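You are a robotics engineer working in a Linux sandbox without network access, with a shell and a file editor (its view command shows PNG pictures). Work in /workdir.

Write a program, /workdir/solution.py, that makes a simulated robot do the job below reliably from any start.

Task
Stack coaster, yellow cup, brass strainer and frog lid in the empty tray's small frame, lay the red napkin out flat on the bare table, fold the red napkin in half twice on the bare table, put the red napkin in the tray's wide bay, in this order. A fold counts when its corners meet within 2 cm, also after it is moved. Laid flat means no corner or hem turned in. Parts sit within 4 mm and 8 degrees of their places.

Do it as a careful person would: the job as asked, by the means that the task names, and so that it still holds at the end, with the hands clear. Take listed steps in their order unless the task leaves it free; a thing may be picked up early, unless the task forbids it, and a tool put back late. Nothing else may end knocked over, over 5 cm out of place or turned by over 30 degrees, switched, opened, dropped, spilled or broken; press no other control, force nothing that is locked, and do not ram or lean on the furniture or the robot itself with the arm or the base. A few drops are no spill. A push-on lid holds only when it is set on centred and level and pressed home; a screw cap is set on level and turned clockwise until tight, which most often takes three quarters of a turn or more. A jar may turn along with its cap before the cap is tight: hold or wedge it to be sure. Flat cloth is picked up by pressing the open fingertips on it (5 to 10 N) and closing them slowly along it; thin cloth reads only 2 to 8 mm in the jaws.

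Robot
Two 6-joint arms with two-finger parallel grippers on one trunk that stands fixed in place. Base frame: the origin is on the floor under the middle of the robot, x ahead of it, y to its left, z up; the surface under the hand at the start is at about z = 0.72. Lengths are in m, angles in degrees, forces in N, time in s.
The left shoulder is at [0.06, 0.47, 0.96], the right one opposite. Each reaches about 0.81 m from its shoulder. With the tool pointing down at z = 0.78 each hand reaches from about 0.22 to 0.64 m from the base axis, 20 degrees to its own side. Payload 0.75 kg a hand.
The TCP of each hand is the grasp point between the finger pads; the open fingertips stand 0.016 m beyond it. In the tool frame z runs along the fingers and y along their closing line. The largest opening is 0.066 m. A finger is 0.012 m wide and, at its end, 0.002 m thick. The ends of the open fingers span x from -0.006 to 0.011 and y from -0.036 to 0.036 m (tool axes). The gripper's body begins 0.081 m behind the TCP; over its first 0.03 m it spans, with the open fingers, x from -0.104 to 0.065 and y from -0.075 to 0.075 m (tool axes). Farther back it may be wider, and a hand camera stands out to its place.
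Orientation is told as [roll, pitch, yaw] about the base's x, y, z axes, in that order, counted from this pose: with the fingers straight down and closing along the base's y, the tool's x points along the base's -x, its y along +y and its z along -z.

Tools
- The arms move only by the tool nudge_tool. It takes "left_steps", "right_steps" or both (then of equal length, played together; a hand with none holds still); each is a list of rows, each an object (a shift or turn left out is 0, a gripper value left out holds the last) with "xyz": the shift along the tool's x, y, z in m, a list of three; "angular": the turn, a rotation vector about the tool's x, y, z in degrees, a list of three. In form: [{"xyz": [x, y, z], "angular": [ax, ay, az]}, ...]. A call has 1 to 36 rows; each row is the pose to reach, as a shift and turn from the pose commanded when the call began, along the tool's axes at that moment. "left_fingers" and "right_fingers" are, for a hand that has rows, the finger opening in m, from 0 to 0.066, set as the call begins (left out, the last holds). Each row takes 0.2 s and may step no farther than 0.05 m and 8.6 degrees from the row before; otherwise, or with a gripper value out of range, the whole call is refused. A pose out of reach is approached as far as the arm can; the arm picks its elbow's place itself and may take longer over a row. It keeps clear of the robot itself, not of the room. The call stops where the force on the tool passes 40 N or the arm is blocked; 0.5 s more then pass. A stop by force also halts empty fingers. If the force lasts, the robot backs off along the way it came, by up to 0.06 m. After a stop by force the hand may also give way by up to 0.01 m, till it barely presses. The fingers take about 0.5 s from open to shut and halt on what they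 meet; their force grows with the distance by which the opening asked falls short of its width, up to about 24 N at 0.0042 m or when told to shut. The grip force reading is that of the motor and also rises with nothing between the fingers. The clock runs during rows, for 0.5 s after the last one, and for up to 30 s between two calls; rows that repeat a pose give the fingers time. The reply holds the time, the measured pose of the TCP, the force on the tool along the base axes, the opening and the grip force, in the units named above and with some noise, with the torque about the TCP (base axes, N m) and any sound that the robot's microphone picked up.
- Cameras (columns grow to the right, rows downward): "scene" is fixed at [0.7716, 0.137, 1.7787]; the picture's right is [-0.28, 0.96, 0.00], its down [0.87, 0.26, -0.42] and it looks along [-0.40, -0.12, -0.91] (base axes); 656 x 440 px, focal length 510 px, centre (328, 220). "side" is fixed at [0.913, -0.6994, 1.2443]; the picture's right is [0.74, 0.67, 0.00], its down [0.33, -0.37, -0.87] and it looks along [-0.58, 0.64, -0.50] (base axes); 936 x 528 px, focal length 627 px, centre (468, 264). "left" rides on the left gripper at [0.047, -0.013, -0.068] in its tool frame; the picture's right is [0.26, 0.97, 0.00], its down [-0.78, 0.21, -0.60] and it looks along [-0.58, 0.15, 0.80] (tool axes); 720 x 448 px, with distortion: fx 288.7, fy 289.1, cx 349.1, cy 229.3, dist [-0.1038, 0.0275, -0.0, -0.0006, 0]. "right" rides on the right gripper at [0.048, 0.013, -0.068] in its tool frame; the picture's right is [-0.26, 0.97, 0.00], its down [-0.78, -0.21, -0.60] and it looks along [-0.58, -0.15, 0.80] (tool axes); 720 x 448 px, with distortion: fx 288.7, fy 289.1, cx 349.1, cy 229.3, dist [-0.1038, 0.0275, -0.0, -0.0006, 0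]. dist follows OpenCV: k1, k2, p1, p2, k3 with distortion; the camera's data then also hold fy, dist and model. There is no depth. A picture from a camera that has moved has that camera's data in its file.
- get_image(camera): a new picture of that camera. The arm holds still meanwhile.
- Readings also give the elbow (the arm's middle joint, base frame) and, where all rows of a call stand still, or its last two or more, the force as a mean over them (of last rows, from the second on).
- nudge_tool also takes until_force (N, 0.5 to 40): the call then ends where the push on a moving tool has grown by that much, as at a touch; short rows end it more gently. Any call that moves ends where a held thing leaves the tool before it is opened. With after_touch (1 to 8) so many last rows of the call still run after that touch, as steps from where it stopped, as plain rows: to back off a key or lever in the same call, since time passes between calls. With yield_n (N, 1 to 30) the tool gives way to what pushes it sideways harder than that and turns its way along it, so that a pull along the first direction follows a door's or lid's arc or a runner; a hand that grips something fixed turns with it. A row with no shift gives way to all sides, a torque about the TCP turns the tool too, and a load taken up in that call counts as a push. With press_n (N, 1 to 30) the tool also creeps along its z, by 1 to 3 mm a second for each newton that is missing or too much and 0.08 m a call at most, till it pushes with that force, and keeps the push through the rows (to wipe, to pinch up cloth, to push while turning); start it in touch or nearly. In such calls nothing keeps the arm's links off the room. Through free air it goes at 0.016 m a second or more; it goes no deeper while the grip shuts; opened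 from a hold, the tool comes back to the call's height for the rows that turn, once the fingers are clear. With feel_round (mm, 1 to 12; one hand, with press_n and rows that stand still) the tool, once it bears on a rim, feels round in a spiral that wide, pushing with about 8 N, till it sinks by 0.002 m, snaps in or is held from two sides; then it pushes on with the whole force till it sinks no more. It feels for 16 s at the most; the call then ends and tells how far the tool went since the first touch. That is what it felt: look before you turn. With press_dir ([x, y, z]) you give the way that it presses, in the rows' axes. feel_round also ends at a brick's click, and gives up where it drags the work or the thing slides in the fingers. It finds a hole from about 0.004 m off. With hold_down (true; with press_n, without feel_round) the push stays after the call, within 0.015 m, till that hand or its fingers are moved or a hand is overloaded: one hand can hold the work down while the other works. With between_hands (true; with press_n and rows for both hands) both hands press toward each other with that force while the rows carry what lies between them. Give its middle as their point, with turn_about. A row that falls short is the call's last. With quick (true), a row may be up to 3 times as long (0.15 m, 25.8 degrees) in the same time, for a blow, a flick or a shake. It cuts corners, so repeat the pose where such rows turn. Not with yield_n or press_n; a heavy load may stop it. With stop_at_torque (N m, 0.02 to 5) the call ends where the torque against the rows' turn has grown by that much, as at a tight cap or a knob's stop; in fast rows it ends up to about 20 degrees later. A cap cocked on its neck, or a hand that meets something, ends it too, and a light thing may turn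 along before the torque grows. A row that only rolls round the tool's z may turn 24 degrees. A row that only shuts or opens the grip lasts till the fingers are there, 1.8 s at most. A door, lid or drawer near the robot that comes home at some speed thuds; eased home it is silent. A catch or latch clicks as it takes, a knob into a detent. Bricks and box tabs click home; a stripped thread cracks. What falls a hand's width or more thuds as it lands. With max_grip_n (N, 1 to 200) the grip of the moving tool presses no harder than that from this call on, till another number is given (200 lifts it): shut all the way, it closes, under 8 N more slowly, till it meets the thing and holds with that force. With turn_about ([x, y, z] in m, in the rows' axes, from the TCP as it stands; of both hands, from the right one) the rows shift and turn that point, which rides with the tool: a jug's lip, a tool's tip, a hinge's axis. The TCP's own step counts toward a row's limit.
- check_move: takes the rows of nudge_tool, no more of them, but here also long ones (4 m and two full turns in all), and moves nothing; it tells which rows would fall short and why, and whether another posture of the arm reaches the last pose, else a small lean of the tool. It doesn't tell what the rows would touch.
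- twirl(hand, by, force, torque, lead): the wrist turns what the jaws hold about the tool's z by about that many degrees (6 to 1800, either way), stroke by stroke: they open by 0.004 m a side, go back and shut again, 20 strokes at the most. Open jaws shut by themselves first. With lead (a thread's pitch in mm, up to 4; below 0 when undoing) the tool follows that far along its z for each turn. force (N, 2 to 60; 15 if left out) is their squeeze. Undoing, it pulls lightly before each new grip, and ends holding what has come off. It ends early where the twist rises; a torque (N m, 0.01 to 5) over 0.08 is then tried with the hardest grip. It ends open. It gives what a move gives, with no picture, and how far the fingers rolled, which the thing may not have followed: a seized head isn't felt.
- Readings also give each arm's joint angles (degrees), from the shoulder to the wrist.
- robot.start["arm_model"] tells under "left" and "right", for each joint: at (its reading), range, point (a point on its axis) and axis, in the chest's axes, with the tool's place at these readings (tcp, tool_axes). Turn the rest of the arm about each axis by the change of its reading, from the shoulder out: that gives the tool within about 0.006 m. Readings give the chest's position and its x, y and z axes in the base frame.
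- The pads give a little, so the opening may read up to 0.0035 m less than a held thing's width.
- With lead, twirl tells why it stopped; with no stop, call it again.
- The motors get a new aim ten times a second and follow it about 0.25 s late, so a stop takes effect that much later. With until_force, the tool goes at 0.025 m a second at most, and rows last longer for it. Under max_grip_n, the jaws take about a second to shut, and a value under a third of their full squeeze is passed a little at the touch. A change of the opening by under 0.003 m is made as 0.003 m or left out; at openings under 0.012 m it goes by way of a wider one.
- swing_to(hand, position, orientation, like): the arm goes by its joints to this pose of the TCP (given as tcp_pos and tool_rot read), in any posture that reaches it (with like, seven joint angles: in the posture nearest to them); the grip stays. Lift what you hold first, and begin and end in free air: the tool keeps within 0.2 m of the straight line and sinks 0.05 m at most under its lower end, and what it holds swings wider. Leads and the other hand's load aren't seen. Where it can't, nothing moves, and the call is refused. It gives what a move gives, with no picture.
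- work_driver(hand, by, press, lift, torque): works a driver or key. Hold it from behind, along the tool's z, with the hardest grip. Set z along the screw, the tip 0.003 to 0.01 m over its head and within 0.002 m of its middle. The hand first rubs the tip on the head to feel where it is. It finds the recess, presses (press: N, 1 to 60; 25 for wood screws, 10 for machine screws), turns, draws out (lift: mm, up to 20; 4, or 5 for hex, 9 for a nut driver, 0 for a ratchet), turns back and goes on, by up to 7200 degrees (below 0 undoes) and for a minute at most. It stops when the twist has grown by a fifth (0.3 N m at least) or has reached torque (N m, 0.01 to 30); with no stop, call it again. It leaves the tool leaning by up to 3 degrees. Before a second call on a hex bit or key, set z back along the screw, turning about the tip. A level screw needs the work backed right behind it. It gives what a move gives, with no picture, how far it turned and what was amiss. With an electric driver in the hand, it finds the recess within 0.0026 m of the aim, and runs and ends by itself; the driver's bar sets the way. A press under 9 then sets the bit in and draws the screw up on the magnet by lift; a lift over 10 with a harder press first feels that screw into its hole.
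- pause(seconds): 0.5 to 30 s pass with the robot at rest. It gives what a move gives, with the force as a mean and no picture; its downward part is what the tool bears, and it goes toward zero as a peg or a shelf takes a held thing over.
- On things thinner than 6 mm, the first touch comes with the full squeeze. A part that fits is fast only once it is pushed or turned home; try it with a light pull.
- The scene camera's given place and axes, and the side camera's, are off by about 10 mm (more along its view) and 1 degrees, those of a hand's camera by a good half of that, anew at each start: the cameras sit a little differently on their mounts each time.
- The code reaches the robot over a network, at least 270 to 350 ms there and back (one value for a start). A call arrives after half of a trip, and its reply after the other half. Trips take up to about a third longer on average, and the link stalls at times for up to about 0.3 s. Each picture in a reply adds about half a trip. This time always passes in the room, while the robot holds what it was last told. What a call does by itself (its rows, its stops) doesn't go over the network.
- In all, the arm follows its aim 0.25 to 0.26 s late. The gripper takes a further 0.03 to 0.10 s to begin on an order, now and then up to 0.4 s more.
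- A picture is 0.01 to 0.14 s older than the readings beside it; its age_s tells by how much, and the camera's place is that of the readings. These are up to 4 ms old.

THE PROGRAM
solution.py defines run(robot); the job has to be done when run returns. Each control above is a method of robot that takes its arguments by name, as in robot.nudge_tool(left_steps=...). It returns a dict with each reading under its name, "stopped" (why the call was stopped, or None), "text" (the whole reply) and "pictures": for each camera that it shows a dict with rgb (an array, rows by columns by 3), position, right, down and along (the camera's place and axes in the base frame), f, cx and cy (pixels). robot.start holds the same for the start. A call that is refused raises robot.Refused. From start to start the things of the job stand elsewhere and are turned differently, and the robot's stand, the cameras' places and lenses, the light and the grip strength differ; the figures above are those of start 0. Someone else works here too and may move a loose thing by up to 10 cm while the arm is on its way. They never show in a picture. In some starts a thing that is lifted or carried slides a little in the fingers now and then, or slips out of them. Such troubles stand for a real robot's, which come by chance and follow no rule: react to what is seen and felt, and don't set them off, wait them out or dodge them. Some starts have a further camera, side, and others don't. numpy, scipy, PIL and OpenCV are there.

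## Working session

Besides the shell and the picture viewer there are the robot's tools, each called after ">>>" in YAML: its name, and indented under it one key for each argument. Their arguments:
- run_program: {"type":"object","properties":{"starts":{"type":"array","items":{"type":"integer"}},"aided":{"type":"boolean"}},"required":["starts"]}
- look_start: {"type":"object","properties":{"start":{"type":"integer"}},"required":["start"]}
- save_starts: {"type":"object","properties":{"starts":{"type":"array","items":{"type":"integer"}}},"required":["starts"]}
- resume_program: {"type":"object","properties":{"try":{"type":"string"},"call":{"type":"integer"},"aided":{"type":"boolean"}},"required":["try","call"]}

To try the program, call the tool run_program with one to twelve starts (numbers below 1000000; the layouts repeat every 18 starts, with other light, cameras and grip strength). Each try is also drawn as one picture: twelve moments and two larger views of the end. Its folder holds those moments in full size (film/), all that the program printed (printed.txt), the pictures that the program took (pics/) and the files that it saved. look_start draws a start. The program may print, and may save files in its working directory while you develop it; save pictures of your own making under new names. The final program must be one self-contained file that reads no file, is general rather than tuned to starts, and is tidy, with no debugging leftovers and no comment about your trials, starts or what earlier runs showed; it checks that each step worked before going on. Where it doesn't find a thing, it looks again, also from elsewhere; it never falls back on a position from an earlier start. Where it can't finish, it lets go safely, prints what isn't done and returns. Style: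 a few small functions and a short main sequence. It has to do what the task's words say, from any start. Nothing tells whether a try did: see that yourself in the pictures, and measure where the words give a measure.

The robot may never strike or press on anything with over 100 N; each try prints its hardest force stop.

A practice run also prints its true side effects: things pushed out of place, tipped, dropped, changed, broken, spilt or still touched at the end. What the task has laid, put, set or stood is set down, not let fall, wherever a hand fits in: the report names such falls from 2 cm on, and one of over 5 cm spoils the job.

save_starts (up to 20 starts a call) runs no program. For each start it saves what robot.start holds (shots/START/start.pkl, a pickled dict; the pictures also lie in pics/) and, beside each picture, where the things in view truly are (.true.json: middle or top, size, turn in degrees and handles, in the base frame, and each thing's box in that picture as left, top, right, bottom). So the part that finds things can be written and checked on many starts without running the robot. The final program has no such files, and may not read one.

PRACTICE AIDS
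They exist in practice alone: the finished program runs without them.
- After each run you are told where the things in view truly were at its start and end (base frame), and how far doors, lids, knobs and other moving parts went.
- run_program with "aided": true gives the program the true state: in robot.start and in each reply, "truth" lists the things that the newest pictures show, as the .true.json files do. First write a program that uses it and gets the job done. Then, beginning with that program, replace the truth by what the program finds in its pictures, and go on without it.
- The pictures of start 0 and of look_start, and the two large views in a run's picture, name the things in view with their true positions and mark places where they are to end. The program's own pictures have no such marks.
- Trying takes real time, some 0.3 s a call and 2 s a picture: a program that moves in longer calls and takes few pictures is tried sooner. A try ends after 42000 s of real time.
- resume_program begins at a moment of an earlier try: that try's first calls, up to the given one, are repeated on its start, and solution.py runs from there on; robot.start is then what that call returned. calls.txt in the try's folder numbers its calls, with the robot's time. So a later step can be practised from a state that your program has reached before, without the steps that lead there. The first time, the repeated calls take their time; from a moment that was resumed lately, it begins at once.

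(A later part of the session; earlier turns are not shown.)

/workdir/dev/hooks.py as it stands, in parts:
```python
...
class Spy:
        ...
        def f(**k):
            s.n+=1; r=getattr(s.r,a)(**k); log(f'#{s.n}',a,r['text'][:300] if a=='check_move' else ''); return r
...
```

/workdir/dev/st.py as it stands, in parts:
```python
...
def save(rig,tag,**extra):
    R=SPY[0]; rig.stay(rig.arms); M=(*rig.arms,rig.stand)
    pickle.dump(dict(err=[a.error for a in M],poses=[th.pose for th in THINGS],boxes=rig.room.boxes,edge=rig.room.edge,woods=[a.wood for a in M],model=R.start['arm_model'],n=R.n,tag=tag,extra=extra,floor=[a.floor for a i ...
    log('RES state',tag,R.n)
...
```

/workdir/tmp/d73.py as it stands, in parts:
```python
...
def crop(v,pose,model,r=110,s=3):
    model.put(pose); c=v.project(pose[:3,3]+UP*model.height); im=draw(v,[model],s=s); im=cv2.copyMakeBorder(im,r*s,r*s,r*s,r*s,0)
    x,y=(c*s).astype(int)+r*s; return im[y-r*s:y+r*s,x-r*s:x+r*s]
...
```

View /workdir/tmp/v.png

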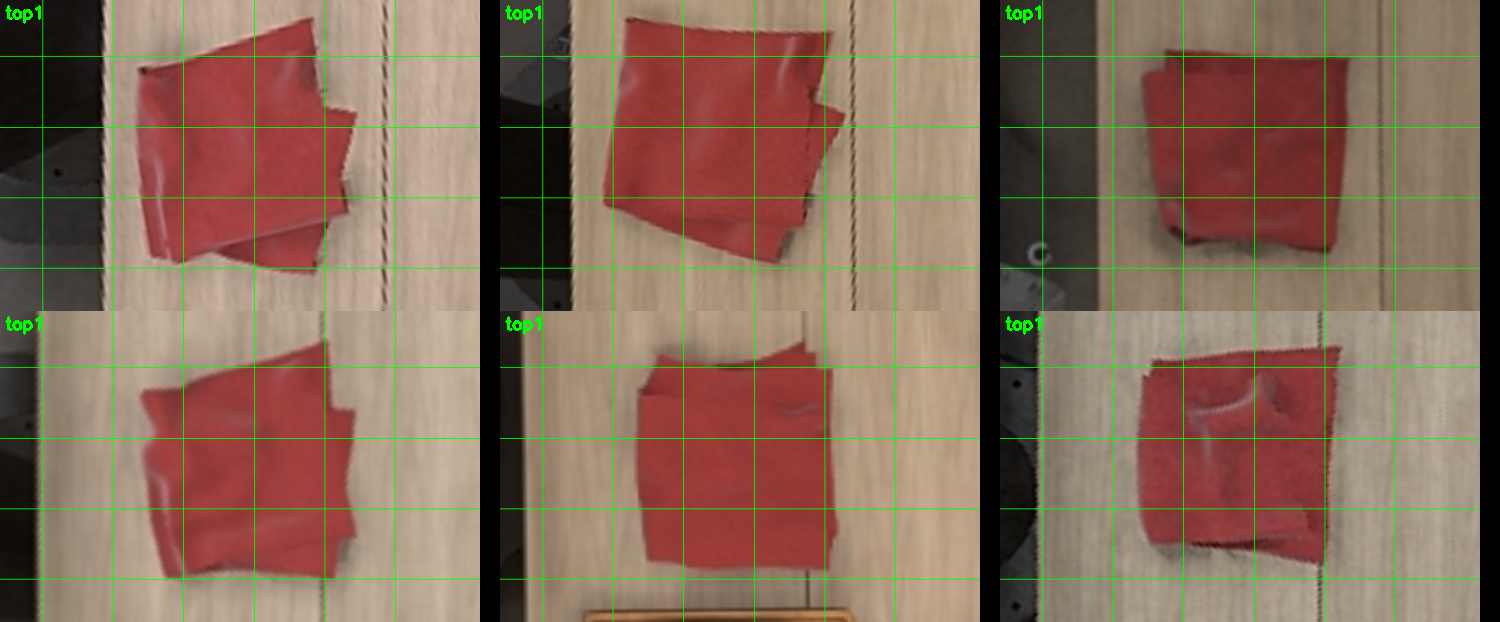

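```bash
cd /workdir && for s in 36 37 42 41; do echo == $s; awk '/RES middle/{f=1} f&&/^#.* t=/{print} /RES F2/{exit}' runs/131_start$s/dev.txt | head -4 | sed -E 's/\{[^}]*\}//; s/rt=[0-9]+//' | cut -c1-220; done; ls runs/131_start36/pics | tail -30 | tr '\n' ' '; grep -n "RES middle" -B4 runs/131_start36/dev.txt | cut -c1-100
```

```text
== 36
#263 t=473.5  10  l:[0.4255, 0.0979, 0.8707][-2.6, -24.8, -76.2] F[0.5, -1.8, -5.2] w0.0032 r:[0.4328, -0.0006, 0.8647][2.3, -39.0, 92.3] F[-0.1, 1.1, -6.1] w0.004  
#264 t=476.4  10  l:[0.5325, 0.0491, 0.8691][9.2, -27.3, -85.8] F[-2.4, 2.0, 2.4] w0.0032 r:[0.5357, -0.0474, 0.8756][-12.5, -40.4, 96.1] F[1.8, 1.7, 3.6] w0.004  
#265 t=482.2  24  l:[0.312, 0.0501, 0.7594][27.7, -18.0, -89.8] F[0.8, -0.4, 3.4] w0.0032 r:[0.3202, -0.0522, 0.7591][-13.7, -37.0, 109.6] F[1.0, 0.9, 1.3] w0.004  
#266 t=483.4  1  l:[0.3127, 0.0513, 0.7582][28.1, -18.0, -89.7] F[0.2, -1.8, 1.3] w0.0252 r:[0.3191, -0.0533, 0.7578][-13.3, -36.7, 109.4] F[-0.4, -0.7, 2.4] w0.025  ['left_mean force: [0.19, -0.22, 2.07]', 'right_mean f
== 37
#343 t=596.5  10  l:[0.4238, 0.0851, 0.8695][-2.8, -32.0, -81.2] F[0.4, -2.5, -5.1] w0.0026 r:[0.4322, -0.0157, 0.8612][-0.2, -29.0, 97.6] F[1.0, 3.9, -5.5] w0.0029  
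#344 t=599.0  8  l:[0.5304, 0.0519, 0.8728][10.7, -33.0, -96.1] F[1.1, -1.3, 3.7] w0.0026 r:[0.5252, -0.0475, 0.8649][-13.8, -29.7, 94.8] F[1.2, 0.8, 3.6] w0.0029  
#345 t=605.3  25  l:[0.3235, 0.0569, 0.7661][21.7, -14.0, -100.2] F[-1.1, 15.1, 6.3] w0.0029 r:[0.3124, -0.0556, 0.7563][-9.7, -31.7, 108.9] F[0.8, -9.5, 0.2] w0.0031  
#346 t=606.5  1  l:[0.3092, 0.0521, 0.7613][21.9, -11.8, -104.4] F[-2.9, 6.8, 3.2] w0.0247 r:[0.303, -0.0502, 0.7558][-6.5, -32.4, 104.1] F[-1.8, -4.2, 2.8] w0.025  ['left_mean force: [-2.72, 7.8, 3.63]', 'right_mean for
== 42
#264 t=519.4  10  l:[0.4241, 0.075, 0.8661][3.2, -30.2, -95.5] F[0.9, -1.5, -5.5] w0.0034 r:[0.4008, -0.0172, 0.8652][-4.7, -30.5, 89.3] F[0.8, 1.4, -5.1] w0.0043  
#265 t=522.3  10  l:[0.528, 0.0431, 0.8694][15.4, -32.8, -89.6] F[-0.6, 0.3, 3.3] w0.0034 r:[0.5282, -0.0434, 0.8679][-16.0, -29.1, 106.3] F[-0.7, 0.1, 2.3] w0.0043  
#266 t=528.4  24  l:[0.2972, 0.0332, 0.7625][23.1, -21.0, -88.4] F[-0.1, 0.0, 3.1] w0.0034 r:[0.3059, -0.047, 0.7562][-23.1, -35.8, 129.0] F[1.2, 1.4, 2.6] w0.0043  
#267 t=529.7  1  l:[0.297, 0.033, 0.7619][23.4, -21.1, -89.2] F[-0.1, -1.8, 2.7] w0.0253 r:[0.3049, -0.0472, 0.7556][-23.0, -36.0, 128.8] F[1.0, 0.4, 2.6] w0.0253  ['left_mean force: [0.17, -1.12, 2.65]', 'right_mean for
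== 41
#279 t=531.2  10  l:[0.4416, 0.0789, 0.8707][-2.6, -31.9, -98.3] F[0.2, -2.2, -4.5] w0.0034 r:[0.4132, -0.0184, 0.8595][-1.7, -29.4, 82.1] F[0.3, 0.9, -6.0] w0.0032  
#280 t=533.6  8  l:[0.5285, 0.0496, 0.8732][10.9, -32.6, -92.2] F[2.3, -0.7, 2.9] w0.0034 r:[0.5287, -0.0473, 0.8702][-14.7, -29.3, 99.7] F[2.4, 1.4, 3.7] w0.0032  
#281 t=539.6  24  l:[0.3103, 0.0469, 0.7607][20.7, -14.6, -97.6] F[-0.1, 0.6, 2.7] w0.0034 r:[0.3009, -0.0511, 0.7542][-13.5, -35.2, 113.9] F[1.2, 1.5, 3.4] w0.0032  
#282 t=541.1  1  l:[0.3107, 0.0477, 0.7604][21.0, -14.2, -97.7] F[0.7, -0.1, 2.4] w0.0254 r:[0.3006, -0.0506, 0.7538][-13.6, -35.6, 113.8] F[1.6, 1.2, 2.8] w0.0252  ['left_mean force: [0.61, -0.48, 2.71]', 'right_mean fo
274_left.json 274_left.png 276_left.json 276_left.png 278_left.json 278_left.png 301_left.json 301_left.png 302_side.json 302_side.png 309_side.json 309_side.png 312_scene.json 312_scene.png 316_left.json 316_left.png 322_side.json 322_side.png 330_side.json 330_side.png 333_left.json 333_left.png 339_side.json 339_side.png 348_side.json 348_side.png 350_scene.json 350_scene.png 351_side.json 351_side.png 531-#259 t=464.0 rt=844 2 {'press_n': 10, 'press_dir': [0.4147942094062409, -0.01641729197899253, 0.
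532-#260 t=469.8 rt=884 1 {'press_n': 6, 'press_dir': [0.4132211994630458, -0.01643691643563515, 0.9
533-#261 pic {'camera': 'left'}
534-#262 pic {'camera': 'side'}
535:RES middle True 0.0076 0.004 [0, -38, 4] [4, 22, 4] [[-118, 36, -1], [-114, 37, -5], [101, 48, -
```

```bash
cd /workdir && python3 - <<'E'
from PIL import Image
import glob
W=Image.new('RGB',(1500,900))
for i,s in enumerate((36,42,41)):
    t=open(f'runs/131_start{s}/dev.txt').read()
    import re
    k=len(re.findall(r"^#\d+ pic",t[:t.index('RES middle')],re.M))
    F=sorted([f for f in glob.glob(f'runs/131_start{s}/pics/*.png') if '/000_' not in f],key=lambda f:int(f.split('/')[-1].split('_')[0]))
    tot=len(re.findall(r"^#\d+ pic",t,re.M)); F=F[-tot:]
    a,b=F[k-2],F[k-1]; print(a,b)
    W.paste(Image.open(a).resize((500,311)),(500*i,0)); im=Image.open(b); W.paste(im.crop((330,130,630,400)).resize((500,450),Image.LANCZOS) if 'side' in b else im.crop((200,50,450,300)).resize((500,500)),(500*i,320))
W.crop((0,0,1500,820)).save('tmp/v.png')
E
```

```text
runs/131_start36/pics/301_left.png runs/131_start36/pics/302_side.png
runs/131_start42/pics/302_left.png runs/131_start42/pics/303_side.png
runs/131_start41/pics/317_left.png runs/131_start41/pics/318_side.png
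```

View /workdir/tmp/v.png

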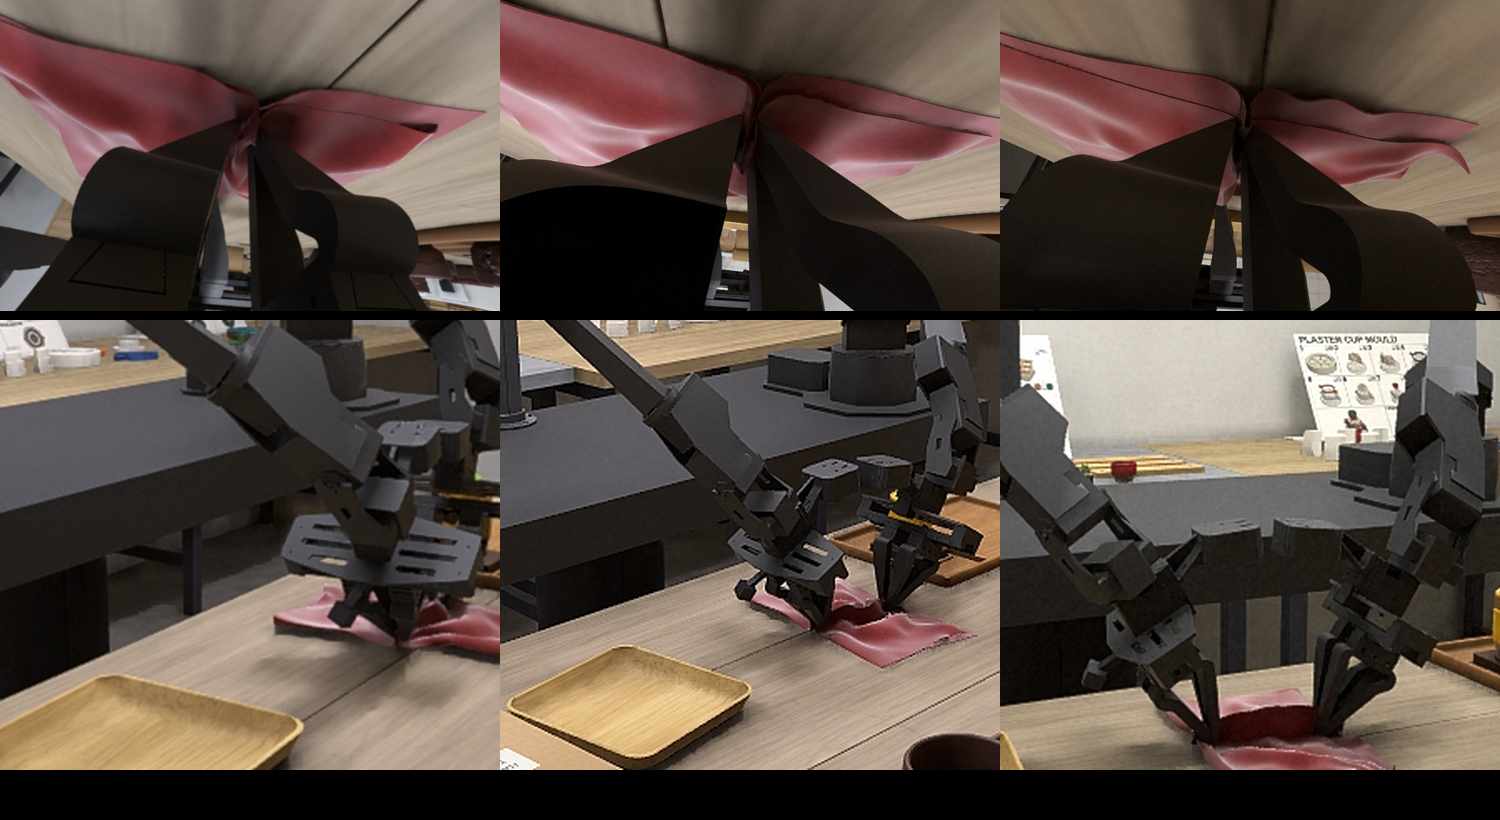

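```bash
cd /workdir && wc -l src/*
```

```text
  100 src/a_base.py
   90 src/b1_room.py
  254 src/b2_robot.py
  270 src/c_vision.py
  156 src/d_survey.py
  206 src/e_stack.py
  115 src/f_cloth.py
  107 src/g_lay.py
  253 src/h_fold.py
 1551 total
```

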